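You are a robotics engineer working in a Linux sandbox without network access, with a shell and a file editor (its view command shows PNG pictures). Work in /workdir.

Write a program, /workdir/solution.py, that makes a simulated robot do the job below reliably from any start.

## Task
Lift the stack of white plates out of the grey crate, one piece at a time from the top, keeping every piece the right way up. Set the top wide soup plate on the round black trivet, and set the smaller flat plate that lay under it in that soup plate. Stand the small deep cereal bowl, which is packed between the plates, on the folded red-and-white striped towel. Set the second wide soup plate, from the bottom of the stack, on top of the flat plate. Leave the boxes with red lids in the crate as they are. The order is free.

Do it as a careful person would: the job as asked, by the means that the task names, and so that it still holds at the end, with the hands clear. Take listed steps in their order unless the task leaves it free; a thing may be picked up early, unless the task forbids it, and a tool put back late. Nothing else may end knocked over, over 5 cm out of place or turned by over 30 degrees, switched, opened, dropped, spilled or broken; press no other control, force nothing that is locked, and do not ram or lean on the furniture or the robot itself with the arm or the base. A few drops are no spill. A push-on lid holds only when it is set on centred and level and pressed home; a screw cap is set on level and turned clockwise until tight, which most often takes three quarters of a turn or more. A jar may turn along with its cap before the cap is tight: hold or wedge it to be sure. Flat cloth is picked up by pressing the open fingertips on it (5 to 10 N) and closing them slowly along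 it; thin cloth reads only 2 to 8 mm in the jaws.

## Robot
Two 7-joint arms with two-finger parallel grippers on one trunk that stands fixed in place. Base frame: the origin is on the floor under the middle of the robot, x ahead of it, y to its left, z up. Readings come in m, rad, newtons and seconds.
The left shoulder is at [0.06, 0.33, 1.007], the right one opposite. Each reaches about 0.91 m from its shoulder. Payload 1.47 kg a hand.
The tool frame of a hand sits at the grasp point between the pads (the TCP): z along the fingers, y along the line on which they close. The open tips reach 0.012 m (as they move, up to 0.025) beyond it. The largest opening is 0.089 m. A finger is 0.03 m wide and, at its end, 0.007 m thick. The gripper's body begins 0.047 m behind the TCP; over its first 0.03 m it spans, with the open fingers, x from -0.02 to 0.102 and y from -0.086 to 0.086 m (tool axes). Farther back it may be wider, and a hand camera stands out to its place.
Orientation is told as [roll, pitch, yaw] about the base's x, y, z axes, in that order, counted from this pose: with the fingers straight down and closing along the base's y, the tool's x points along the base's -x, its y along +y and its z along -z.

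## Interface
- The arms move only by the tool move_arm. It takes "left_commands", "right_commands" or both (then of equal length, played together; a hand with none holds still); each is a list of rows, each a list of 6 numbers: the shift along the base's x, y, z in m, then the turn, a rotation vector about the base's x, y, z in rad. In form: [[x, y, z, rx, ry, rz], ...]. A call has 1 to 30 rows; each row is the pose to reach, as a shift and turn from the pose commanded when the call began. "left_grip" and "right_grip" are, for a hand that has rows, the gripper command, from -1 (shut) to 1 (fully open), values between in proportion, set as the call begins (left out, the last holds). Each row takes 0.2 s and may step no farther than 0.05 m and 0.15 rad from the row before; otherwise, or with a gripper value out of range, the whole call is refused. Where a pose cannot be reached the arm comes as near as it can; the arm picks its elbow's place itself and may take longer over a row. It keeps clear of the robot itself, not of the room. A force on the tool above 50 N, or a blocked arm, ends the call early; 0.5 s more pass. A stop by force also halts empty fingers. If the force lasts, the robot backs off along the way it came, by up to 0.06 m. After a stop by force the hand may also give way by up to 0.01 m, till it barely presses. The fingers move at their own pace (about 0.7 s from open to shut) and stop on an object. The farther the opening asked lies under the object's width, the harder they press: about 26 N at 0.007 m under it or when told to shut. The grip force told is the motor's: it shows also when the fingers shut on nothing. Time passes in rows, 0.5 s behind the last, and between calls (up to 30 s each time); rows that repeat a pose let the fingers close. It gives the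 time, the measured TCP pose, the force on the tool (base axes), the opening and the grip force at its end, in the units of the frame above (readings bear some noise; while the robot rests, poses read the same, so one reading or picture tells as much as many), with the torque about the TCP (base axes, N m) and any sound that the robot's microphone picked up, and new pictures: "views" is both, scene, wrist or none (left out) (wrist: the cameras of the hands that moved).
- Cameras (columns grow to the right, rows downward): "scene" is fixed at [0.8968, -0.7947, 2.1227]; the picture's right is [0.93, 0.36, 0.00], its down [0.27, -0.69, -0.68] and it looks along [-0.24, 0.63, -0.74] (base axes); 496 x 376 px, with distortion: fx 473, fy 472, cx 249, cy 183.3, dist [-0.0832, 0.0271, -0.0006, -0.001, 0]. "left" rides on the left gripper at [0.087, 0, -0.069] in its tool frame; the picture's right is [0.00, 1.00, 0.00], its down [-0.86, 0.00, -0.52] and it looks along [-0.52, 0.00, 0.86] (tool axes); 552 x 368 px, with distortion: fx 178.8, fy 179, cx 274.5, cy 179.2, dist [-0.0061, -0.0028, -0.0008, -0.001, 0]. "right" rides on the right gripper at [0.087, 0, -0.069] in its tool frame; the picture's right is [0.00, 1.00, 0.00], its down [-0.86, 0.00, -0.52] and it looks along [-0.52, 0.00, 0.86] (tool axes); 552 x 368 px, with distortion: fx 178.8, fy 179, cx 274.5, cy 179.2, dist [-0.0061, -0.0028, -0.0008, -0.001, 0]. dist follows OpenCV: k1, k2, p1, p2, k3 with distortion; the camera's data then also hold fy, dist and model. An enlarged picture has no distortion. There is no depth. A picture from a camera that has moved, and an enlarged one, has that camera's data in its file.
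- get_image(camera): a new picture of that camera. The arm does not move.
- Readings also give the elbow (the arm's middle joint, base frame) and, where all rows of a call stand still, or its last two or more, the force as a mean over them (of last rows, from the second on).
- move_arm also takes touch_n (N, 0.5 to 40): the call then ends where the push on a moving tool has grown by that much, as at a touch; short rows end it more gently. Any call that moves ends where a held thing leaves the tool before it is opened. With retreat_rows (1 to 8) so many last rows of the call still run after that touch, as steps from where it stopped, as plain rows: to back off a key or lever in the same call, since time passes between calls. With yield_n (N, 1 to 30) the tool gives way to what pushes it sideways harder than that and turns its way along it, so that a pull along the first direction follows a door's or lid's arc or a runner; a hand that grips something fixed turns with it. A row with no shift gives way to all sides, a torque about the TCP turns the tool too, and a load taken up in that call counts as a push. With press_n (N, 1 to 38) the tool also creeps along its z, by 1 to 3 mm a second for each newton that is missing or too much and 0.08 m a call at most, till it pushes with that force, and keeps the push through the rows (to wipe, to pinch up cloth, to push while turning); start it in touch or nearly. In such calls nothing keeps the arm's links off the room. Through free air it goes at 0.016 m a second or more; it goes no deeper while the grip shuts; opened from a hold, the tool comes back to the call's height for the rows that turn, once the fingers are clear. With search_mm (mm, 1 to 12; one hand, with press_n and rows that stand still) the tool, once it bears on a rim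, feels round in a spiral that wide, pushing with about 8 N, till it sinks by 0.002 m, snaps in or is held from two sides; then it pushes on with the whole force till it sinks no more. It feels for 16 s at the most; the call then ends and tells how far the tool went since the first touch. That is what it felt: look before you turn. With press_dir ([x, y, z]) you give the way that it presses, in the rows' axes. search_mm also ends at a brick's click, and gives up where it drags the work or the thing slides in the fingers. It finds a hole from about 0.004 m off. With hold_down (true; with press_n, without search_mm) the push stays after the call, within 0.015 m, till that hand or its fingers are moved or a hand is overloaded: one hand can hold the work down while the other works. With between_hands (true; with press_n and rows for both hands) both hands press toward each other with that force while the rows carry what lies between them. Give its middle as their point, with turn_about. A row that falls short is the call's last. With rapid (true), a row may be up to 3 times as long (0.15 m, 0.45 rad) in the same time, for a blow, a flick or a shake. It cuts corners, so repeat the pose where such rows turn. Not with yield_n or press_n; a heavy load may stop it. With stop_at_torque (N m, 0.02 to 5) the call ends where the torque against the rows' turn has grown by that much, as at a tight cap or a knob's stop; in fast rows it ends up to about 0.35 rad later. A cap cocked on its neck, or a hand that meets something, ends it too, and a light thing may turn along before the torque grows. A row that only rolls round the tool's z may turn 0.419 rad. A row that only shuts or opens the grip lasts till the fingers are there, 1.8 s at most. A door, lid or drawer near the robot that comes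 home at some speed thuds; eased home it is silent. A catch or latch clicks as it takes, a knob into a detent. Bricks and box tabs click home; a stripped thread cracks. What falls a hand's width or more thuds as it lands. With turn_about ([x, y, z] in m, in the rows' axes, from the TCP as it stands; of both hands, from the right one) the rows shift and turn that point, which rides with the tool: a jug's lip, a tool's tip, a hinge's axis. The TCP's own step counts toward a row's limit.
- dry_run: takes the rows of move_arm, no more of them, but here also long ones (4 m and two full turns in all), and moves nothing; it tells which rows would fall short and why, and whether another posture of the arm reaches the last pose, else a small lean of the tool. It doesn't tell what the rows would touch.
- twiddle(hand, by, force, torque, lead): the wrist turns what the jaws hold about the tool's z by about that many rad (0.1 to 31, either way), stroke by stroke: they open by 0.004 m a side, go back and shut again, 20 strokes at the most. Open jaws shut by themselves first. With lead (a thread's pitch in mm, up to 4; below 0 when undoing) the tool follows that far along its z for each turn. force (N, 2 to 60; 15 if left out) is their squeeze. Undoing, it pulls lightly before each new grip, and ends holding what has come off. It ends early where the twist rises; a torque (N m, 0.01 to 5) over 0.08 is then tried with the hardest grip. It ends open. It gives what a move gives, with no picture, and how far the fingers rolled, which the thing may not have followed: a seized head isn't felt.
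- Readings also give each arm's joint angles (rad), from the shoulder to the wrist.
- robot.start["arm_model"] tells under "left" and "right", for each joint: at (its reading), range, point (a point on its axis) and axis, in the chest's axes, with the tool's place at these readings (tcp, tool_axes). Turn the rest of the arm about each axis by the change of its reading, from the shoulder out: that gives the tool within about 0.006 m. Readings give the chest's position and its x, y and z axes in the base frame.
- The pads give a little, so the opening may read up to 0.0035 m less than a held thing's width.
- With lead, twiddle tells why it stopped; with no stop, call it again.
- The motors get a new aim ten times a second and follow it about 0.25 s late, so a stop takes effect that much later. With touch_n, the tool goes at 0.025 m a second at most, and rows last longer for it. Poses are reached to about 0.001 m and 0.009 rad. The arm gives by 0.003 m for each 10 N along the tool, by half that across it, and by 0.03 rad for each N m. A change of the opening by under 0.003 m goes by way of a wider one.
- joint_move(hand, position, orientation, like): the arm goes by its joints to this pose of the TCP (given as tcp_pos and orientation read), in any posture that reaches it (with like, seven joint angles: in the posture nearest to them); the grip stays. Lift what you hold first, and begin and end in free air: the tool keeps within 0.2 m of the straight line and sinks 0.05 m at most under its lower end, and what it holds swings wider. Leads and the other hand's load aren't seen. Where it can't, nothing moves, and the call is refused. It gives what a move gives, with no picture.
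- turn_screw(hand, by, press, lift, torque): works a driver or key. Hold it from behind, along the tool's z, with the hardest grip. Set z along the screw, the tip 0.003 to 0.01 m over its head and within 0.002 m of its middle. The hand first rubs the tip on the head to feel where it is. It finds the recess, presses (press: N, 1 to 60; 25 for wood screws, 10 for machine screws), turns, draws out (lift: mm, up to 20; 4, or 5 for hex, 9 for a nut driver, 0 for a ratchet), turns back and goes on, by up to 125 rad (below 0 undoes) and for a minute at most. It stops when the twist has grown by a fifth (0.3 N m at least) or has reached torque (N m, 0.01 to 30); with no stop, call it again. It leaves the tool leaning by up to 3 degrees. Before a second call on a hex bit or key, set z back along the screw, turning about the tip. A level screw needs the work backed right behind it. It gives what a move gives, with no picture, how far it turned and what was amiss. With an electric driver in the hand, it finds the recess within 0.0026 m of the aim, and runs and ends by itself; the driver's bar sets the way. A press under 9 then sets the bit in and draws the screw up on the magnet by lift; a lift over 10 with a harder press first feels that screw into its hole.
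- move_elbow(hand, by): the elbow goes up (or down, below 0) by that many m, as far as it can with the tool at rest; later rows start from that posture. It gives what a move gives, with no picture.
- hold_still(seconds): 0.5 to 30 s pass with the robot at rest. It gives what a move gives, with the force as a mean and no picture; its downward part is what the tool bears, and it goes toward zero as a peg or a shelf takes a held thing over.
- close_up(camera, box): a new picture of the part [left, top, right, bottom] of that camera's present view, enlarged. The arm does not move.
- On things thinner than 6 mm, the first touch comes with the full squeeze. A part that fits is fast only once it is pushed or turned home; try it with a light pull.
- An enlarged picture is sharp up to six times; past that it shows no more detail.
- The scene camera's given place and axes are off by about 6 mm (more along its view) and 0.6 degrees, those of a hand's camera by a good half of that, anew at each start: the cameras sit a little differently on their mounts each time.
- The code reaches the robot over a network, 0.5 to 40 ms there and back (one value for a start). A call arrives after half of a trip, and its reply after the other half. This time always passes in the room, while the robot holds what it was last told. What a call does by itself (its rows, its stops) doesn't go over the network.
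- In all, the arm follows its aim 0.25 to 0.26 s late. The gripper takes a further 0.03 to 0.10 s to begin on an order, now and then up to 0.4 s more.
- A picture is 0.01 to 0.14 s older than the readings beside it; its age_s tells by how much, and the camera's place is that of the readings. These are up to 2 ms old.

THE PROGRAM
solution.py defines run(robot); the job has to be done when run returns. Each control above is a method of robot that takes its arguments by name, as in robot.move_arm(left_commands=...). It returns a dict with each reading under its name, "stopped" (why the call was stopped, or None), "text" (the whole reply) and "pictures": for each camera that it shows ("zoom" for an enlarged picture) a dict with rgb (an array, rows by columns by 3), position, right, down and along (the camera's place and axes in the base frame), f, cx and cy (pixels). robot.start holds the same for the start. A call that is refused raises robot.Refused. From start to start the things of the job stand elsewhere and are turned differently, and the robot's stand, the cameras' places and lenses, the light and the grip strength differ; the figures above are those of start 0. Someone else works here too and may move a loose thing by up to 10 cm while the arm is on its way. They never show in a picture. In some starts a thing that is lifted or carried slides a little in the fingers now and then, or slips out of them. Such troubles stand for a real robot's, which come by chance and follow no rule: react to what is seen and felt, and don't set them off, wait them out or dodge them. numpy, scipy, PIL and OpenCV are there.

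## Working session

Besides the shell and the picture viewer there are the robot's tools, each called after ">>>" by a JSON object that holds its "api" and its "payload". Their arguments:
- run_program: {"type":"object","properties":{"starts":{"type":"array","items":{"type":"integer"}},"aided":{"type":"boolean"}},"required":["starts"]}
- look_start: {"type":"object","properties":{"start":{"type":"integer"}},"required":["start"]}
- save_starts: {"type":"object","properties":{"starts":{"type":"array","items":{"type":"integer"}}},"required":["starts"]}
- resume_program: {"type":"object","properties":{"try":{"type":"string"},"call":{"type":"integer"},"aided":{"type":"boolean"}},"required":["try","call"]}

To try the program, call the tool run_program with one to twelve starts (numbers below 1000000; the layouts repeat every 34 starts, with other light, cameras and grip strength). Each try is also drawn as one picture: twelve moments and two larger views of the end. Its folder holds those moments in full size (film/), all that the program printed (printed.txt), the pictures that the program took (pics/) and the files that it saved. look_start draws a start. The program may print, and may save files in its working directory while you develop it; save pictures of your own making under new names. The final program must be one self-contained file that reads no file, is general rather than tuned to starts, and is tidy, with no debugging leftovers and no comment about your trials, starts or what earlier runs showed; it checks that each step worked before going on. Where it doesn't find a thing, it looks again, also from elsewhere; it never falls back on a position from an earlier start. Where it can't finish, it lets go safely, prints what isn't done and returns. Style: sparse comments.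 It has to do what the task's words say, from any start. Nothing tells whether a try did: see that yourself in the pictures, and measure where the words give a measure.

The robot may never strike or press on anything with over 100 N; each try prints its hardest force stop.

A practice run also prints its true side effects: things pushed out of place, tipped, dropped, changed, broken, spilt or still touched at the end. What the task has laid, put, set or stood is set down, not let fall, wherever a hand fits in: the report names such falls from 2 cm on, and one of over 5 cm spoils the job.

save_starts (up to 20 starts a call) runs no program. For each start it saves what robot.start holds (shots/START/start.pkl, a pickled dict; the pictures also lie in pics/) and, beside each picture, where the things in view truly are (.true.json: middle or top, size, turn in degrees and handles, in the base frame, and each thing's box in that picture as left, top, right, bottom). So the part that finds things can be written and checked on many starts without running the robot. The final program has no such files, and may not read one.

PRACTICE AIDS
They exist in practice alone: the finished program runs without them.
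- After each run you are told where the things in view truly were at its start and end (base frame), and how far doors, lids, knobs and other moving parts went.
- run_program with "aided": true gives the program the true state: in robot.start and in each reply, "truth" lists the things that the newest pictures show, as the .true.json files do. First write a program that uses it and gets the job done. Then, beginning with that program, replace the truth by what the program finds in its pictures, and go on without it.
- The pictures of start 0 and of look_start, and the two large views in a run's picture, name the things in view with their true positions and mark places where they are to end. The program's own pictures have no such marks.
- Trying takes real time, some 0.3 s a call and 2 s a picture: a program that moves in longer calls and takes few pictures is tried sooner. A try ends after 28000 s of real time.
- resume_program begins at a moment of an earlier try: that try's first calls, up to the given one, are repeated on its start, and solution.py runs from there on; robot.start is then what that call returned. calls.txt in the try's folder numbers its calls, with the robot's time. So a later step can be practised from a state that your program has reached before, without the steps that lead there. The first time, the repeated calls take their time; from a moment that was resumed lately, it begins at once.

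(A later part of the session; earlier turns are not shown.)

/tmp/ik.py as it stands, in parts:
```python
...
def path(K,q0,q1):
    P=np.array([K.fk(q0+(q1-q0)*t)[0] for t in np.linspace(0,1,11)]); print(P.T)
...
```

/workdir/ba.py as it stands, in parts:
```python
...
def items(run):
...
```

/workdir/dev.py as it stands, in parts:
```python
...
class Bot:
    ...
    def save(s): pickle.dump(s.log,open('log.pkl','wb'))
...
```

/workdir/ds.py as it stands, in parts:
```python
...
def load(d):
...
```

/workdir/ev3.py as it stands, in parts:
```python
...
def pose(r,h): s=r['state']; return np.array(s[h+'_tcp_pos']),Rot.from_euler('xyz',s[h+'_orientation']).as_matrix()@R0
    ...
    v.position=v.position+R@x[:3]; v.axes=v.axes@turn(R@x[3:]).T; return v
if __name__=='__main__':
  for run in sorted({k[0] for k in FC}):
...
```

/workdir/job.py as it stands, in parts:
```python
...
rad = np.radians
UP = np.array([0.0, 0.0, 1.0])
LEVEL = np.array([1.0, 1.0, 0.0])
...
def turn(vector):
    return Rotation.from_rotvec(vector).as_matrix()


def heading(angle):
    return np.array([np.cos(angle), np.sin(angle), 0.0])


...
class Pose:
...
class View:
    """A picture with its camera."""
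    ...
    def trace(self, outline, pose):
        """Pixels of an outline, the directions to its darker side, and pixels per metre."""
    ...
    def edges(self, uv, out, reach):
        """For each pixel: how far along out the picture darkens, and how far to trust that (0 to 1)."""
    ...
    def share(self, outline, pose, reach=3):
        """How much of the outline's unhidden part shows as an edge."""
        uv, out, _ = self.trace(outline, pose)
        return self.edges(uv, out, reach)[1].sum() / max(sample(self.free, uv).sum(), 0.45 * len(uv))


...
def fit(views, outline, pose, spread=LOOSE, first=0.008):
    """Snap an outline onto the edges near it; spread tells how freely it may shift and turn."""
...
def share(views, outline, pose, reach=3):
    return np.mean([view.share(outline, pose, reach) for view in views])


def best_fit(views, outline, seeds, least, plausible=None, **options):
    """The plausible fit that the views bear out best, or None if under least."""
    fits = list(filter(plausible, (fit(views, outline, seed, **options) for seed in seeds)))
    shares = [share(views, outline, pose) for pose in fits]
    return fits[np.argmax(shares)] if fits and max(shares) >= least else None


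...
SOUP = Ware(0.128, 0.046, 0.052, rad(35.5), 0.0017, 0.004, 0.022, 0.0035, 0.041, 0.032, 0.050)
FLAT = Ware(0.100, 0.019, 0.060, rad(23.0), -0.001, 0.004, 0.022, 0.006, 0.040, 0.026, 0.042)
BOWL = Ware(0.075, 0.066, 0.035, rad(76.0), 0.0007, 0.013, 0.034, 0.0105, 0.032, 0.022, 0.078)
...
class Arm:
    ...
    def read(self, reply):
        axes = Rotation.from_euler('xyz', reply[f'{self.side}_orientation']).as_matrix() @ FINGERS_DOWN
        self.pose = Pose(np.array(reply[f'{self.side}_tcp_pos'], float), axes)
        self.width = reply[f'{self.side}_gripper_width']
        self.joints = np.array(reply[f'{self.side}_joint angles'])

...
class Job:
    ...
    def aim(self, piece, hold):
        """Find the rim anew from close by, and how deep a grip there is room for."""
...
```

View /workdir/view/s330.png

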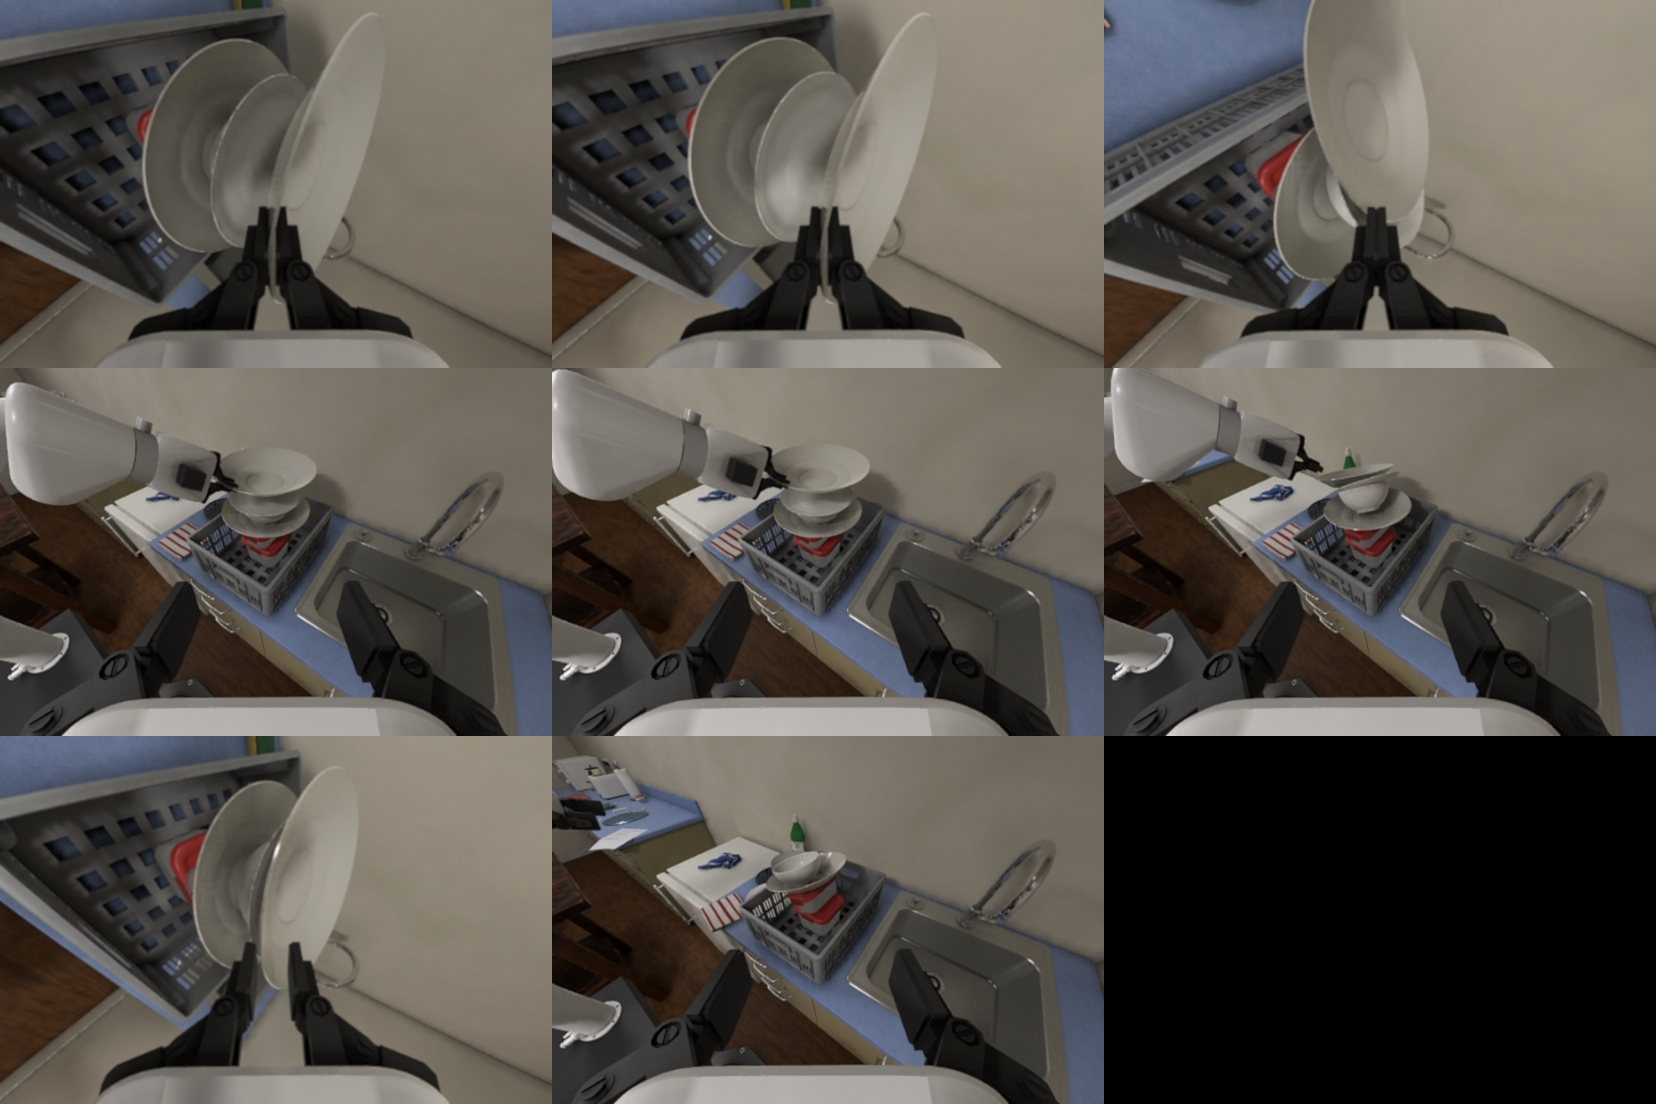

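```bash
cd /workdir; grep -n -B8 -A8 "out of reach" runs/041_start303/trace.txt | cut -c1-330; sed -n 108,160p runs/040_start303/calls.txt | tr '\n' ';'; echo; ls runs/040_start315/pics | grep png | tr '\n' ' '; sed -n 105,185p runs/040_start315/calls.txt | tr '\n' ';'
```

```text
164-   ~ find_towel [0.5611, 0.1034, 0.928] t0
165-156 206 r carry [0.4949, 0.092, 1.0178] F [-0.3, 0.1, -3.7] T0.19 w 0.0136 q [0.4 0.1 0.3 0.7] 
166-157 207 r set_down [0.4965, 0.091, 1.0137] F [-0.2, -0.3, -4.0] T0.20 w 0.0136 q [0.4 0.1 0.3 0.7] 
167-158 210 r set_down [0.4975, 0.0919, 0.9899] F [0.0, 0.2, -2.4] T0.22 w 0.0136 q [0.4 0.2 0.3 0.6] {'stopped in row 10 (right hand)': 'the force on the tool changed by as much as was asked; the commanded p'}
168-159 211 r set_down [0.4964, 0.0913, 0.9889] F [0.1, -0.1, -1.4] T0.12 w 0.0136 q [0.4 0.2 0.3 0.6] {'stopped in row 3 (right hand)': 'the force on the tool changed by as much as was asked; the commanded p'}
169-160 212 r set_down [0.4965, 0.0914, 0.9886] F [0.3, -0.4, -1.9] T0.14 w 0.0136 q [0.4 0.2 0.3 0.6] {'stopped in row 3 (right hand)': 'the force on the tool changed by as much as was asked; the commanded p'}
170-161 213 r set_down [0.4959, 0.0917, 0.987] F [-0.9, -0.7, -0.3] T0.10 w 0.0136 q [0.4 0.2 0.3 0.6] {'stopped in row 4 (right hand)': 'the force on the tool changed by as much as was asked; the commanded p'}
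171-162 215 r set_down [0.4968, 0.0922, 0.9836] F [-1.2, 0.6, 2.5] T0.30 w 0.0136 q [0.4 0.2 0.3 0.6] {'stopped in row 6 (right hand)': 'the force on the tool changed by as much as was asked; the commanded p'}
172:163 217 r grip<let_go [0.4965, 0.092, 0.9839] F [0.0, 0.0, 0.0] T0.07 w 0.0214 q [0.4 0.2 0.2 0.5] {'right hand out of reach, approache': "row 1 (row 1: the arm can't take that pose from this posture; short by"}
173-164 218 r let_go [0.4999, 0.092, 0.9818] F [-0.3, 0.6, -0.5] T0.05 w 0.0295 q [0.4 0.2 0.2 0.5] 
174-165 220 r let_go [0.484, 0.0899, 1.04] F [0.1, 0.4, -0.6] T0.02 w 0.0295 q [0.4 0.1 0.2 0.7] 
175-166 221 r rise<withdraw [0.4838, 0.09, 1.2708] F [0.4, -0.3, -0.9] T0.04 w 0.0295 q [0.4 0.2 0.1 1.4] 
176-167 224 r withdraw [0.6714, -0.2286, 1.3138] F [0.1, 0.1, -0.9] T0.04 w 0.0295 q [0.1 0.2 0.1 1.3] 
177-168 228 r joint_move [0.4331, -0.3767, 1.3463] F [0.5, 1.1, 0.2] T0.07 w 0.0295 q [-0.3 -0.2 -2.  -1.4] 
178-170 235 l joint_move [0.4551, 0.2376, 1.3147] F [0.1, -0.2, -0.2] T0.02 w 0.0884 q [-0.6 -0.6 -2.1 -0.9] 
179-       cereal b [0.566, 0.102, 0.961] t0 | folded t [0.564, 0.1, 0.918] t0
180-   ~ best_fit [0.5676, 0.1041, 0.9971] t4 [0.926] r0.073
108 148.2 s get_image;109 149.1 s move_arm;110 151.1 s move_arm;111 154.1 s move_arm;112 154.9 s move_arm;113 157.0 s move_arm;114 158.9 s move_arm;115 161.1 s joint_move;116 162.4 s move_arm;117 162.4 s get_image;118 162.4 s get_image;119 163.1 s get_image;120 163.2 s get_image;121 168.7 s joint_move;122 170.8 s joint_move;123 173.1 s move_arm;124 173.1 s get_image;125 174.5 s move_arm;126 174.5 s get_image;127 175.3 s move_arm;128 177.6 s move_arm;129 178.8 s move_arm;130 180.1 s move_arm;131 181.6 s move_arm;132 181.7 s get_image;133 181.7 s close_up;134 181.7 s get_image;135 184.4 s move_arm;136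 184.4 s get_image;137 184.4 s close_up;138 184.5 s get_image;139 187.4 s move_arm;140 188.3 s move_arm;141 189.3 s move_arm;142 190.2 s move_arm;143 191.1 s move_arm;144 192.8 s move_arm;145 192.8 s get_image;146 192.8 s close_up;147 192.9 s get_image;148 192.9 s close_up;149 192.9 s get_image;150 196.5 s move_arm;151 196.6 s get_image;152 196.6 s close_up;153 196.6 s get_image;154 196.7 s close_up;155 196.7 s get_image;156 199.9 s move_arm;157 200.7 s move_arm;158 203.4 s move_arm;159 204.5 s move_arm;160 205.6 s move_arm;
000_left.png 000_right.png 000_scene.png 005_zoom.png 011_zoom.png 015_left.png 016_right.png 017_left.png 019_right.png 023_left.png 025_left.png 032_left.png 033_right.png 036_left.png 037_right.png 045_left.png 046_left.png 047_right.png 050_left.png 051_left.png 052_right.png 066_left.png 067_right.png 068_left.png 069_right.png 073_left.png 075_left.png 090_left.png 092_left.png 099_left.png 100_right.png 103_left.png 104_right.png 112_left.png 113_left.png 114_right.png 116_left.png 117_left.png 118_right.png 131_left.png 142_left.png 143_right.png 144_left.png 145_right.png 150_right.png 152_right.png 160_left.png 161_right.png 166_right.png 168_right.png 175_left.png 176_right.png 181_right.png 183_right.png 190_left.png 191_right.png 196_right.png 198_right.png 205_left.png 206_zoom.png 207_right.png 209_left.png 210_zoom.png 211_right.png 218_left.png 219_zoom.png 220_left.png 221_zoom.png 222_right.png 225_left.png 226_zoom.png 227_left.png 228_zoom.png 229_right.png 245_left.png 246_right.png 247_left.png 248_right.png 252_left.png 254_left.png 260_left.png 261_right.png 263_left.png 264_right.png 272_left.png 273_left.png 274_right.png 276_left.png 277_left.png 278_right.png 291_left.png 292_right.png 293_left.png 294_right.png 105 153.7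 s move_arm;106 155.2 s move_arm;107 157.7 s move_arm;108 159.1 s move_arm;109 159.1 s get_image;110 160.4 s move_arm;111 162.5 s move_arm;112 165.4 s move_arm;113 166.1 s move_arm;114 169.0 s move_arm;115 171.2 s move_arm;116 173.4 s joint_move;117 174.8 s move_arm;118 174.8 s get_image;119 174.8 s get_image;120 175.5 s get_image;121 175.6 s get_image;122 181.4 s joint_move;123 183.5 s joint_move;124 185.8 s move_arm;125 185.8 s get_image;126 187.4 s move_arm;127 187.4 s get_image;128 189.4 s move_arm;129 191.9 s move_arm;130 196.7 s joint_move;131 197.8 s move_arm;132 202.8 s joint_move;133 202.8 s get_image;134 202.8 s get_image;135 209.9 s joint_move;136 214.4 s joint_move;137 216.7 s move_arm;138 216.7 s get_image;139 218.2 s move_arm;140 218.2 s get_image;141 220.1 s move_arm;142 223.4 s move_arm;143 227.4 s joint_move;144 228.5 s move_arm;145 233.5 s joint_move;146 233.5 s get_image;147 233.5 s get_image;148 241.6 s joint_move;149 245.3 s joint_move;150 247.6 s move_arm;151 247.7 s get_image;152 249.8 s move_arm;153 249.8 s get_image;154 251.8 s move_arm;155 255.0 s move_arm;156 259.4 s joint_move;157 260.7 s move_arm;158 265.7 s joint_move;159 265.7 s get_image;160 265.8 s get_image;161 272.1 s joint_move;162 276.0 s joint_move;163 278.3 s move_arm;164 278.3 s get_image;165 279.8 s move_arm;166 279.8 s get_image;167 280.8 s move_arm;168 283.1 s move_arm;169 284.4 s move_arm;170 285.7 s move_arm;171 287.2 s move_arm;172 287.2 s get_image;173 287.2 s close_up;174 287.3 s get_image;175 291.0 s move_arm;176 291.0 s get_image;177 291.1 s close_up;178 291.1 s get_image;179 294.0 s move_arm;180 295.0 s move_arm;181 295.9 s move_arm;182 296.8 s move_arm;183 297.7 s move_arm;184 299.6 s move_arm;185 299.6 s get_image;
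```

```bash
cd /workdir; sed -n 158,180p runs/040_start303/calls.txt | tr '\n' ';'; cat runs/040_start315/pics/152_right.json; python3 - <<'E'
from PIL import Image
d='runs/040_start315/pics/'
n=['150_right','152_right','166_right','168_right','196_right','198_right']
ims=[Image.open(d+k+'.png').convert('RGB') for k in n]
W=Image.new('RGB',(552*2,368*3))
for i,k in enumerate(ims): W.paste(k,(552*(i%2),368*(i//2)))
W.save('view/s315.png')
E
grep -n -A22 "plan_hold az [0-9]* skew [2-5]" runs/041_start315/trace.txt | cut -c1-200
```

```text
158 203.4 s move_arm;159 204.5 s move_arm;160 205.6 s move_arm;161 206.9 s move_arm;162 208.7 s move_arm;163 210.7 s move_arm;164 211.9 s move_arm;165 214.1 s move_arm;166 217.1 s move_arm;167 220.8 s joint_move;168 222.0 s move_arm;169 226.6 s joint_move;170 226.7 s get_image;171 226.7 s get_image;172 227.3 s get_image;173 227.4 s get_image;174 233.3 s joint_move;175 236.2 s move_arm;176 236.2 s get_image;177 237.6 s move_arm;178 237.6 s get_image;179 238.5 s move_arm;180 241.4 s move_arm;{"position": [0.6592, -0.0348, 1.3009], "right": [0.9439, -0.2319, 0.235], "down": [-0.2907, -0.9211, 0.2591], "along": [0.1564, -0.3128, -0.9368], "f": 178.8, "cx": 274.5, "cy": 179.2, "fy": 179.0, "dist": [-0.0061, -0.0028, -0.0008, -0.001, 0], "model": "radial", "age_s": 0.053}157:   ~ plan_hold az 168 skew 25
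158-146 212 l joint_move [0.3335, 0.5697, 1.3222] F [0.1, 0.7, 0.1] T0.07 w 0.0887 q [-0.6 -0.5  0.9  1.6] 
159-147 214 r joint_move [0.6712, -0.2275, 1.3138] F [0.5, -0.4, 0.1] T0.02 w 0.0887 q [0.2 0.2 0.1 1.3] 
160-148 216 r grasp<pick [0.6221, -0.1251, 1.2754] F [0.2, 0.4, -0.1] T0.04 w 0.034 q [0.1 0.3 0.2 1.5] 
161-   ~ best_fit [0.7454, -0.127, 1.173] t9 [0.599] r0.073
162-150 218 r grasp<pick [0.6636, -0.1103, 1.2062] F [-0.1, -0.3, -0.8] T0.05 w 0.034 q [0.2 0.4 0.1 1.4] 
163-   ~ best_fit [0.7511, -0.1272, 1.1609] t10 [0.534] r0.073
164-152 219 r grasp<pick [0.6707, -0.1119, 1.1798] F [0.8, 0.1, 0.8] T0.03 w 0.034 q [0.2 0.3 0.1 1.2] 
165-153 221 r grasp<pick [0.6824, -0.1182, 1.1453] F [0.2, 0.6, 0.7] T0.03 w 0.034 q [0.2 0.3 0.1 1.1] 
166-154 222 r grasp<pick [0.6818, -0.1191, 1.1487] F [-0.7, 0.6, -0.8] T0.05 w 0.0202 q [0.2 0.3 0.1 1.1] 
167-155 224 r grip<grasp [0.682, -0.1193, 1.1485] F [0.0, 0.2, -0.2] T0.08 w 0.013 q [0.2 0.3 0.1 1.1] 
168-   ~ grasp bite 0.0320
169-156 226 r lift [0.6803, -0.1203, 1.1831] F [-0.1, -0.2, -2.8] T0.26 w 0.0137 q [0.2 0.4 0.1 1.2] 
170-       cereal b [0.752, -0.134, 1.149] t4
171-   ~ measure bite 0.0320 droop 0.000
172-160 228 r lift [0.6628, -0.1234, 1.2317] F [0.5, -0.7, -3.1] T0.23 w 0.0137 q [0.1 0.4 0.2 1.4] 
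173-       cereal b [0.732, -0.132, 1.192] t9
174-   ~ measure bite 0.0320 droop 0.000
175-164 231 r cross_stack<carry [0.6495, -0.1016, 1.2313] F [-0.3, -1.0, -3.2] T0.25 w 0.0137 q [0.2 0.4 0.2 1.4] 
176-165 232 r cross_stack<carry [0.6345, -0.0768, 1.2311] F [-0.4, 0.0, -3.2] T0.21 w 0.0137 q [0.2 0.3 0.2 1.4] 
177-166 233 r cross_stack<carry [0.6158, -0.0508, 1.232] F [-0.9, -0.1, -3.2] T0.26 w 0.0137 q [0.2 0.3 0.2 1.4] 
178-167 234 r cross_stack<carry [0.6025, -0.0261, 1.2317] F [0.8, 0.4, -2.3] T0.22 w 0.0137 q [0.2 0.3 0.2 1.4] 
179-168 236 r cross_stack<carry [0.5854, -0.0009, 1.2292] F [0.3, -0.4, -2.8] T0.24 w 0.0137 q [0.3 0.3 0.2 1.4] 
```

View /workdir/view/s315.png

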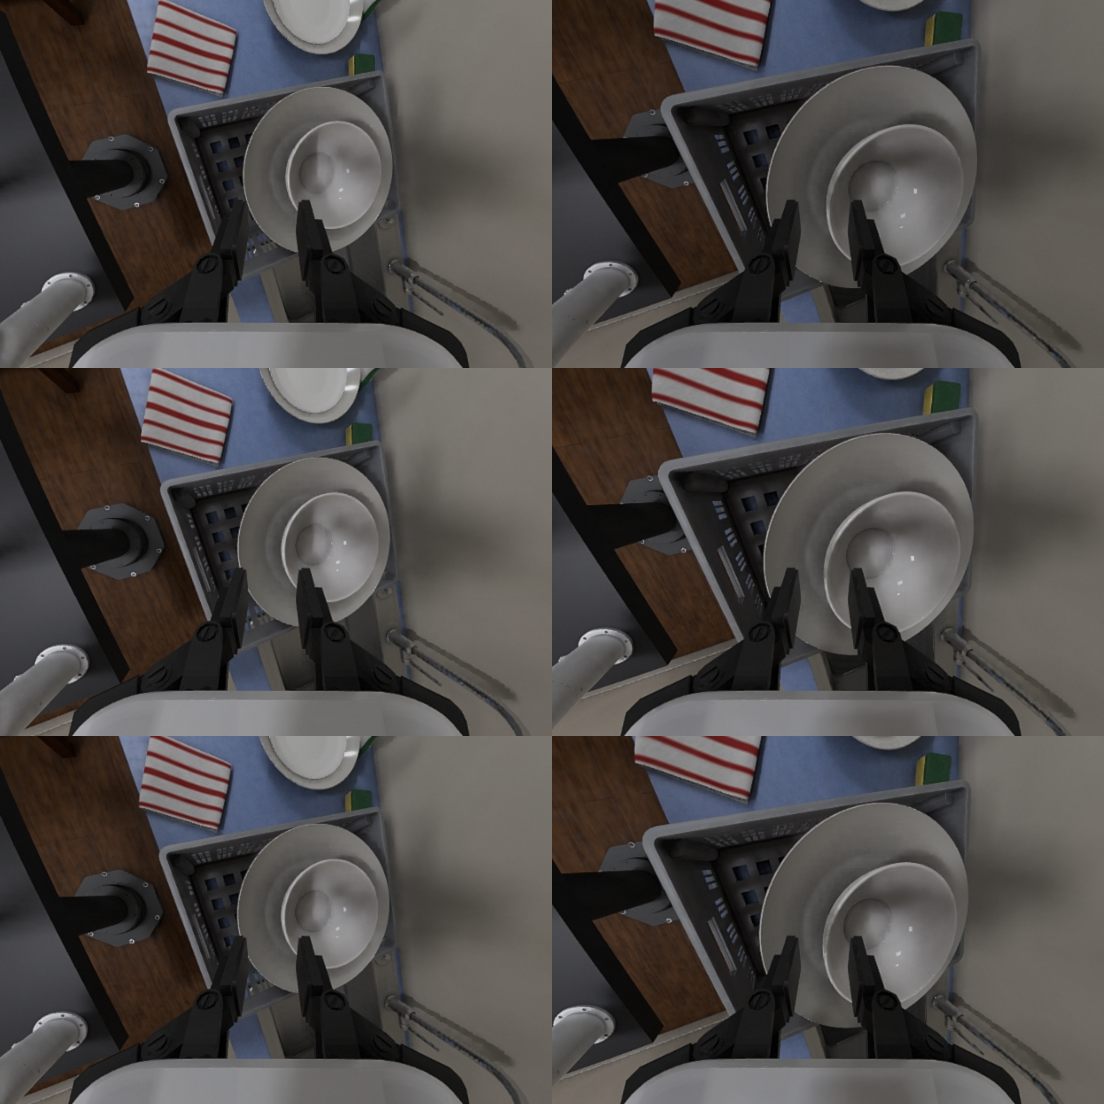

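```bash
cd /workdir; cat > /tmp/mkaim.py <<'E'
import sys; sys.path.insert(0,'/workdir')
import pickle,glob,re,numpy as np,cv2
cv2.setNumThreads(1)
import job,ds
from job import *
from multiprocessing import Pool
ds.WANT=('aim',)
def work(d):
    R=[]
    try: L=ds.load(d)
    except Exception as e: return R
    last=None
    for r in L:
        for t in r.get('truth') or []:
            if t['name']=='cereal bowl': last=t
        if r['cam']=='right' and r['tag'].startswith('aim') and last:
            v=r['view']; R.append(dict(d=d[5:],n=r['n'],t=last,pic=r['pictures']['right'],pose=(v.pose.at,v.pose.axes),free=v.free))
    return R
if __name__=='__main__':
    D=sorted(d for d in glob.glob('runs/03[06789]_*')+glob.glob('runs/02[18]_*')+glob.glob('runs/041_*') if glob.glob(d+'/log.pkl'))
    with Pool(2) as p: R=sum(p.map(work,D,1),[])
    pickle.dump(R,open('/tmp/aim.pkl','wb')); print(len(R))
E
OMP_NUM_THREADS=1 OPENBLAS_NUM_THREADS=1 timeout 570 python3 /tmp/mkaim.py
cat > /tmp/eva.py <<'E'
import sys; sys.path.insert(0,'/workdir')
import pickle,numpy as np,cv2
from job import *
from PIL import Image
R=pickle.load(open('/tmp/aim.pkl','rb'))
def view(r):
    v=View(r['pic']); v.pose=Pose(*r['pose']); v.free=r['free']; return v
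if __name__=='__main__':
    E=[];ims=[]
    for r in R:
        v=view(r); t=Pose(np.array(r['t']['centre'])+0.033*UP)
        f=fit([v],BOWL.outline,t,first=0.012); s=v.share(BOWL.outline,f)
        e=1000*(f.at-t.at); E.append([*e,np.degrees(f.tilt)-r['t']['tilt'],s])
        if s<0.68 or abs(E[-1][3])>6 or np.linalg.norm(e)>8:
            print(r['d'],r['n'],r['t']['tilt'],np.round(E[-1],2))
            if len(ims)<6 and r['t']['tilt']==0 and ('315' in r['d'] or len(ims)<4):
                im=r['pic']['rgb'].copy(); im=cv2.resize(im[60:300,220:460],None,fx=2,fy=2,interpolation=cv2.INTER_CUBIC)
                uv,out,_=v.trace(BOWL.outline,f); o,tr=v.edges(uv,out,3)
                for u,k in zip(uv[::2],tr[::2]): cv2.circle(im,tuple(int(x) for x in (u-(220,60))*2+0.5),1,(255,0,0) if k<0.5 else (0,255,0),-1)
                ims.append(im)
    E=np.array(E); print(len(E),np.round(np.median(E,0),2),np.round(np.percentile(E,[2,10,90,98],0),2))
    while len(ims)<6: ims.append(ims[0]*0)
    Image.fromarray(np.vstack([np.hstack(ims[:3]),np.hstack(ims[3:])])).save('view/aim.png')
E
python3 /tmp/eva.py
```

```text
140
021_start29 107 0 [-0.85  3.2   2.34  6.24  0.69]
021_start7 107 0 [-0.59  1.82  4.01  6.1   0.68]
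030_start111 144 0 [-0.07  2.98  0.96  6.06  0.69]
030_start119 113 0 [0.06 3.19 2.51 5.38 0.68]
030_start120 115 0 [-0.51  2.34  3.42  6.33  0.7 ]
037_start215 126 0 [-0.34  3.17  1.82  5.33  0.66]
037_start218 126 0 [-1.84  2.5   5.62  6.33  0.65]
038_start225 128 0 [-0.33  2.32  4.39  6.47  0.68]
140 [-0.42  2.47 -1.22  0.68  0.94] [[-1.75  0.63 -3.25 -0.27  0.68]
 [-1.34  1.36 -2.75  0.22  0.69]
 [ 0.52  3.31  1.98  5.64  0.97]
 [ 2.75  3.9   3.55  6.26  0.97]]
```

View /workdir/view/aim.png

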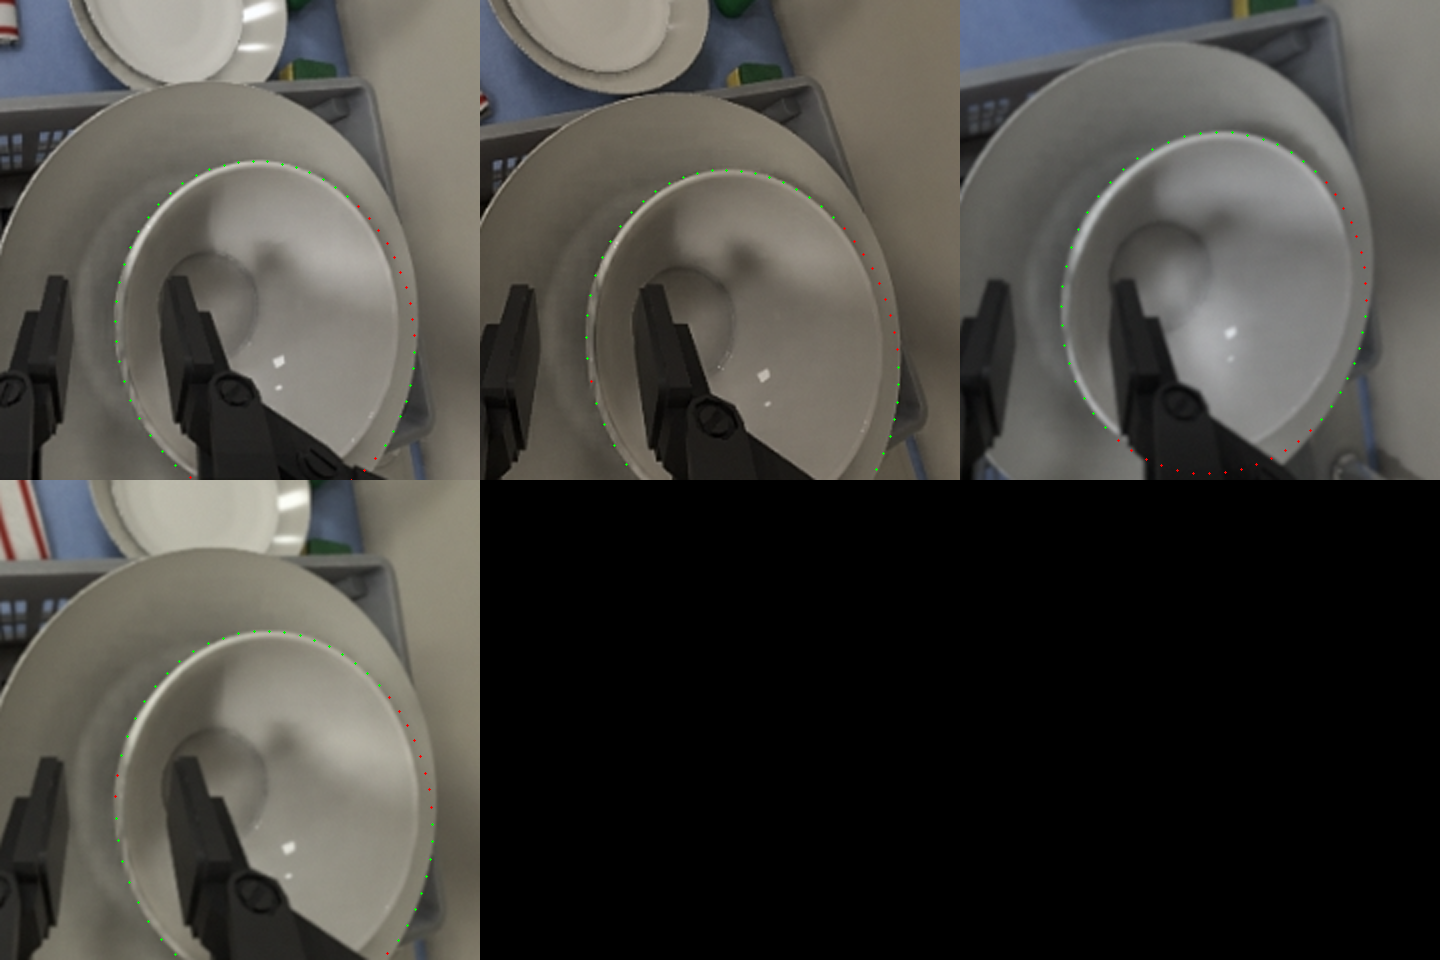

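```bash
cd /workdir; sed -n 150,157p runs/041_start315/trace.txt | cut -c1-250; cat > /tmp/eva2.py <<'E'
import sys; sys.path.insert(0,'/workdir'); sys.path.insert(0,'/tmp')
from eva import *
rng=np.random.default_rng(0)
def multi(v,o,seed,firsts): 
    F=[fit([v],o,seed,first=f) for f in firsts]; return max(F,key=lambda p:v.share(o,p))
def jit(v,o,seed,d,first,wide=True):
    F=[fit([v],o,seed+s,first=first) for s in np.vstack([np.zeros(3),d*np.eye(3),-d*np.eye(3)])]+[fit([v],o,seed,first=0.012)]*wide
    return max(F,key=lambda p:v.share(o,p))
V={'now':lambda v,o,s:multi(v,o,s,[0.012]),'12/6/3':lambda v,o,s:multi(v,o,s,[0.012,0.006,0.003]),'jit7/6':lambda v,o,s:jit(v,o,s,0.007,0.006,False),'jit7/4':lambda v,o,s:jit(v,o,s,0.007,0.004,False),'jit8/5+w':lambda v,o,s:jit(v,o,s,0.008,0.005)}
E={k:[] for k in V}
for r in R:
    v=view(r); t=Pose(np.array(r['t']['centre'])+0.033*UP)
    for k in range(2):
        seed=Pose(t.at+rng.normal(0,[.003,.003,.004])*(1+k),turn(rng.normal(0,0.04,3)*(1+k)*LEVEL))
        for n,g in V.items():
            f=g(v,BOWL.outline,seed); E[n].append([np.linalg.norm(1000*(f.at-t.at)),abs(np.degrees(f.tilt)-r['t']['tilt']),v.share(BOWL.outline,f)])
for n,e in E.items():
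    e=np.array(e)
    for k in (0,1): print(n,k,np.round(np.percentile(e[k::2,0],[50,90,100]),1),np.round(np.percentile(e[k::2,1],[50,90,100]),1),'share<.8:',(e[k::2,2]<0.8).sum(),'<.5:',(e[k::2,2]<0.5).sum())
E
time python3 /tmp/eva2.py
```

```text
138 199 l rise<withdraw [0.6768, 0.2995, 1.2615] F [-0.1, -0.2, 0.5] T0.06 w 0.0002 q [0.  0.4 0.4 1.5] 
139 202 l withdraw [0.7384, 0.1983, 1.3001] F [0.2, -0.1, 0.4] T0.02 w 0.0002 q [0.3 0.2 0.3 0.6] 
140 204 l joint_move [0.4542, 0.2376, 1.3152] F [0.5, 0.7, -0.3] T0.04 w 0.0002 q [ 0.4 -0.9  0.   0.4] 
       side pla [0.908, 0.229, 0.949] t0
   ~ best_fit [0.9215, 0.2304, 0.9569] t1 [0.939] r0.099
   ~ best_fit [0.7427, -0.1312, 1.1672] t2 [0.458 0.73 ] r0.073
   ~ find_towel [0.6173, 0.1801, 0.928] t0
   ~ plan_hold az 168 skew 25
now 0 [ 3.3  4.6 18.8] [ 0.7  5.9 11.9] share<.8: 43 <.5: 0
now 1 [ 3.6 14.9 29.1] [ 0.9 10.9 16. ] share<.8: 59 <.5: 9
12/6/3 0 [ 3.3  4.4 10.8] [ 0.6  5.4 10. ] share<.8: 27 <.5: 0
12/6/3 1 [ 3.5  8.9 31.5] [ 0.7  8.  22.8] share<.8: 44 <.5: 6
jit7/6 0 [3.3 4.3 6.5] [0.6 1.  5.5] share<.8: 6 <.5: 0
jit7/6 1 [ 3.4  5.1 33.1] [ 0.7  6.5 13.3] share<.8: 29 <.5: 3
jit7/4 0 [3.3 4.3 6.5] [0.6 1.  5.7] share<.8: 6 <.5: 0
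jit7/4 1 [ 3.4  5.1 31.7] [ 0.7  6.4 12.3] share<.8: 30 <.5: 7
jit8/5+w 0 [3.3 4.3 6.5] [0.6 1.  5.5] share<.8: 6 <.5: 0
jit8/5+w 1 [ 3.4  4.6 32.9] [ 0.7  5.5 15.2] share<.8: 22 <.5: 1
real	5m51.745s
user	5m39.607s
sys	0m0.616s
```

```bash
cd /workdir; cat > /tmp/eva3.py <<'E'
import sys; sys.path.insert(0,'/workdir'); sys.path.insert(0,'/tmp')
from eva import *
from multiprocessing import Pool
cv2.setNumThreads(1)
def grid(v,o,pose,d,n,reach,keep,first,level=False):
    T=np.arange(-n,n+1)*d
    seeds=[Pose(pose.at+s,ax) for s in product(T,repeat=3) for ax in ([pose.axes,np.eye(3)] if level else [pose.axes])]
    seeds.sort(key=lambda s:-v.share(o,s,reach))
    return best_fit([v],o,seeds[:keep],0,first=first)
V={'g8x1 r6':lambda v,o,s:grid(v,o,s,0.008,1,6,4,0.005),
   'g8x1 r6 lev':lambda v,o,s:grid(v,o,s,0.008,1,6,4,0.005,True),
   'g6x2 r5':lambda v,o,s:grid(v,o,s,0.006,2,5,4,0.005),
   'g6x2 r5 lev':lambda v,o,s:grid(v,o,s,0.006,2,5,4,0.005,True)}
def work(i):
    r=R[i]; rng=np.random.default_rng(i); v=view(r); t=Pose(np.array(r['t']['centre'])+0.033*UP); out=[]
    for k in range(2):
        seed=Pose(t.at+rng.normal(0,[.003,.003,.004])*(1+k),turn(rng.normal(0,0.04,3)*(1+k)*LEVEL))
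        for n,g in V.items():
            f=g(v,BOWL.outline,seed); out.append([np.linalg.norm(1000*(f.at-t.at)),abs(np.degrees(f.tilt)-r['t']['tilt']),v.share(BOWL.outline,f)])
    return np.reshape(out,(2,len(V),3))
with Pool(2) as p: E=np.array(p.map(work,range(len(R))))
for j,n in enumerate(V):
    for k in (0,1):
        e=E[:,k,j]; print(n,k,np.round(np.percentile(e[:,0],[50,90,100]),1),np.round(np.percentile(e[:,1],[50,90,100]),1),'share<.8:',(e[:,2]<0.8).sum(),'<.5:',(e[:,2]<0.5).sum())
E
time OMP_NUM_THREADS=1 OPENBLAS_NUM_THREADS=1 python3 /tmp/eva3.py
```

```text
g8x1 r6 0 [3.3 4.3 6.5] [0.6 1.  5.1] share<.8: 2 <.5: 0
g8x1 r6 1 [ 3.3  4.3 20.7] [ 0.6  1.2 12.8] share<.8: 11 <.5: 3
g8x1 r6 lev 0 [3.3 4.3 6.5] [0.6 1.  5.1] share<.8: 2 <.5: 0
g8x1 r6 lev 1 [3.3 4.3 6.5] [0.6 1.  6.3] share<.8: 6 <.5: 0
g6x2 r5 0 [3.3 4.3 6.5] [0.6 1.  5.1] share<.8: 1 <.5: 0
g6x2 r5 1 [ 3.3  4.6 32.3] [0.6 1.2 9. ] share<.8: 11 <.5: 3
g6x2 r5 lev 0 [3.4 4.3 6.5] [0.6 1.  1.6] share<.8: 0 <.5: 0
g6x2 r5 lev 1 [3.4 4.4 6.5] [0.6 1.  6.3] share<.8: 2 <.5: 0
real	3m24.212s
user	6m31.314s
sys	0m1.092s
```

```bash
cd /workdir; cat > /tmp/eva4.py <<'E'
import sys; sys.path.insert(0,'/workdir')
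import pickle,glob,re,numpy as np,cv2
cv2.setNumThreads(1)
import job,ds
from job import *
from multiprocessing import Pool
ds.WANT=('aim',)
def grid(v,o,pose,d,n,reach,keep,first):
    T=np.arange(-n,n+1)*d
    seeds=[Pose(pose.at+s,ax) for s in product(T,repeat=3) for ax in [pose.axes,np.eye(3)]]
    seeds.sort(key=lambda s:-v.share(o,s,reach))
    return best_fit([v],o,seeds[:keep],0,first=first)
def work(d):
    R=[]; rng=np.random.default_rng(0)
    L=ds.load(d); T=open(d+'/trace.txt').read()
    fits=re.findall(r'grasp<\w+ .*\n(?:       .*\n)*   ~ best_fit \[(.*?)\] t(\d+) \[(.*?)\] r(0\.\d+)',T)
    A=[r for r in L if r['tag'].startswith('aim')]
    if len(A)!=len(fits): return R
    known=[]
    for r,(at,tilt,sh,rr) in zip(A,fits):
        if r['cam']!='left': continue
        ware=FLAT if float(rr)<0.11 else SOUP; v=r['view']; at=np.array(eval('['+at+']'))
        base=fit([v],ware.outline,Pose(at),first=0.012) if int(tilt)<3 else None
        if base is None:
            base=best_fit([v],ware.outline,[Pose(at,turn(rad(int(tilt))*heading(a))) for a in np.arange(8)*np.pi/4],0,first=0.006)
        seed=Pose(base.at+rng.normal(0,[.004,.004,.005]),turn(rng.normal(0,0.04,3)*LEVEL)@base.axes)
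        a=fit([v],ware.outline,seed,first=0.012); b=grid(v,ware.outline,seed,0.006,2,5,4,0.005)
        R.append((d[5:],r['n'],ware is FLAT,*[x for f in (a,b) for x in (1000*np.linalg.norm(f.at-base.at),np.degrees(f.tilt-base.tilt),v.share(ware.outline,f))],v.share(ware.outline,base)))
    return R
if __name__=='__main__':
    D=sorted(d for d in glob.glob('runs/03[06789]_*')+glob.glob('runs/041_*') if glob.glob(d+'/log.pkl'))
    with Pool(2) as p: R=sum(p.map(work,D,1),[])
    E=np.array([r[3:] for r in R]); print(len(E)); print(np.round(np.percentile(abs(E),[2,50,90,98,100],0),2))
    for r in R:
        if max(r[3],r[6])>3: print(r[:3],np.round(r[3:],2))
E
time OMP_NUM_THREADS=1 OPENBLAS_NUM_THREADS=1 timeout 570 python3 /tmp/eva4.py
```

```text
338
[[0.000e+00 0.000e+00 5.500e-01 0.000e+00 0.000e+00 7.200e-01 7.300e-01]
 [1.000e-02 0.000e+00 8.500e-01 1.000e-02 0.000e+00 9.000e-01 9.000e-01]
 [1.037e+01 1.890e+00 9.600e-01 6.000e-02 1.000e-02 9.700e-01 9.700e-01]
 [1.627e+01 2.390e+00 9.700e-01 1.400e-01 2.000e-02 9.800e-01 9.800e-01]
 [2.056e+01 2.690e+00 9.800e-01 2.126e+01 2.410e+00 9.800e-01 9.800e-01]]
('030_start101', 52, True) [15.98  2.35  0.65  0.05 -0.    0.97  0.97]
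('030_start101', 199, False) [ 1.000e-02  0.000e+00  9.300e-01  2.126e+01 -2.410e+00  5.800e-01
  9.300e-01]
('030_start102', 52, True) [10.3   1.93  0.68  0.    0.    0.96  0.96]
('030_start105', 52, True) [17.13  2.25  0.67  0.03  0.    0.95  0.95]
('030_start110', 52, True) [11.7   2.23  0.69  0.   -0.    0.97  0.97]
('030_start111', 52, True) [ 9.67  1.88  0.67  0.06 -0.    0.96  0.96]
('030_start119', 52, True) [1.473e+01 2.270e+00 6.700e-01 1.000e-02 0.000e+00 9.700e-01 9.700e-01]
('030_start120', 52, True) [15.16  2.18  0.66  0.   -0.    0.97  0.97]
('030_start124', 52, True) [10.34  1.9   0.67  0.02 -0.    0.96  0.96]
('030_start124', 170, False) [19.57  1.07  0.51  0.05  0.    0.8   0.8 ]
('030_start128', 52, True) [9.57 1.91 0.7  0.18 0.   0.95 0.95]
('030_start132', 52, True) [ 8.83  1.67  0.68  0.05 -0.01  0.98  0.98]
('030_start135', 52, True) [ 1.479e+01  2.270e+00  6.700e-01  1.000e-02 -0.000e+00  9.700e-01
  9.700e-01]
('030_start169', 52, True) [10.72  2.06  0.68  0.05  0.    0.96  0.96]
('030_start169', 170, False) [12.81  0.76  0.55  0.    0.    0.84  0.84]
('036_start206', 19, False) [ 4.85  1.66  0.54  0.01 -0.    0.88  0.88]
('036_start206', 59, True) [1.191e+01 2.150e+00 6.700e-01 6.000e-02 1.000e-02 9.600e-01 9.600e-01]
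('037_start205', 59, True) [12.39  2.45  0.69  0.    0.    0.96  0.96]
('037_start208', 59, True) [13.75  2.    0.66  0.   -0.    0.97  0.97]
('037_start209', 59, True) [1.29e+01 2.27e+00 6.60e-01 7.00e-02 1.00e-02 9.70e-01 9.70e-01]
('037_start210', 59, True) [1.573e+01 2.660e+00 6.400e-01 1.000e-02 0.000e+00 9.700e-01 9.700e-01]
('037_start211', 59, True) [15.7   2.28  0.66  0.   -0.    0.96  0.96]
('037_start214', 59, True) [ 8.39  1.57  0.69  0.   -0.    0.97  0.97]
('037_start215', 59, True) [9.84 1.61 0.68 0.   0.   0.96 0.96]
('037_start216', 59, True) [13.38  2.36  0.67  0.   -0.    0.97  0.97]
('037_start217', 59, True) [13.66  2.29  0.65  0.    0.    0.97  0.97]
('037_start218', 59, True) [17.17  2.37  0.63  0.    0.    0.95  0.95]
('037_start219', 59, True) [16.1   2.24  0.65  0.05  0.    0.96  0.96]
('037_start220', 59, True) [ 1.154e+01  1.990e+00  6.900e-01  1.000e-02 -0.000e+00  9.700e-01
  9.700e-01]
('038_start213', 59, True) [14.79  2.44  0.65  0.    0.    0.96  0.96]
('038_start223', 59, True) [15.85  2.27  0.64  0.06  0.    0.96  0.96]
('038_start224', 54, False) [10.46  2.69  0.56  0.12  0.    0.87  0.87]
('038_start224', 215, False) [16.76  2.18  0.49  0.02 -0.    0.81  0.81]
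('038_start225', 59, True) [10.23  2.04  0.68  0.03 -0.    0.97  0.97]
('038_start227', 59, True) [ 1.315e+01  2.160e+00  6.300e-01  5.000e-02 -1.000e-02  9.600e-01
  9.600e-01]
('038_start228', 59, True) [ 1.575e+01  2.420e+00  6.700e-01  1.000e-02 -0.000e+00  9.700e-01
  9.700e-01]
('038_start229', 59, True) [14.44  2.25  0.63  0.07 -0.    0.98  0.98]
('038_start231', 59, True) [2.056e+01 2.520e+00 6.600e-01 6.000e-02 1.000e-02 9.800e-01 9.800e-01]
('038_start232', 59, True) [ 1.798e+01  2.120e+00  6.800e-01  7.000e-02 -1.000e-02  9.700e-01
  9.700e-01]
('038_start232', 199, False) [8.4  1.61 0.53 0.09 0.01 0.8  0.8 ]
('038_start233', 59, True) [ 1.566e+01  2.430e+00  6.500e-01  1.000e-02 -0.000e+00  9.500e-01
  9.500e-01]
('038_start235', 59, True) [ 8.31  1.07  0.72  0.05 -0.01  0.96  0.96]
('038_start236', 19, False) [7.75 1.81 0.54 0.01 0.   0.9  0.9 ]
('038_start236', 59, True) [10.55  1.85  0.69  0.16 -0.02  0.98  0.97]
('039_start232', 59, True) [ 1.788e+01  2.270e+00  6.600e-01  6.000e-02 -1.000e-02  9.700e-01
  9.700e-01]
('041_start315', 42, False) [ 4.86  1.88  0.58  0.   -0.    0.82  0.81]
('041_start315', 200, False) [15.47  1.12  0.49  0.02 -0.    0.83  0.83]
('041_start330', 59, True) [14.97  2.31  0.66  0.04 -0.    0.94  0.94]
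real	2m34.468s
user	4m56.101s
sys	0m5.428s
```

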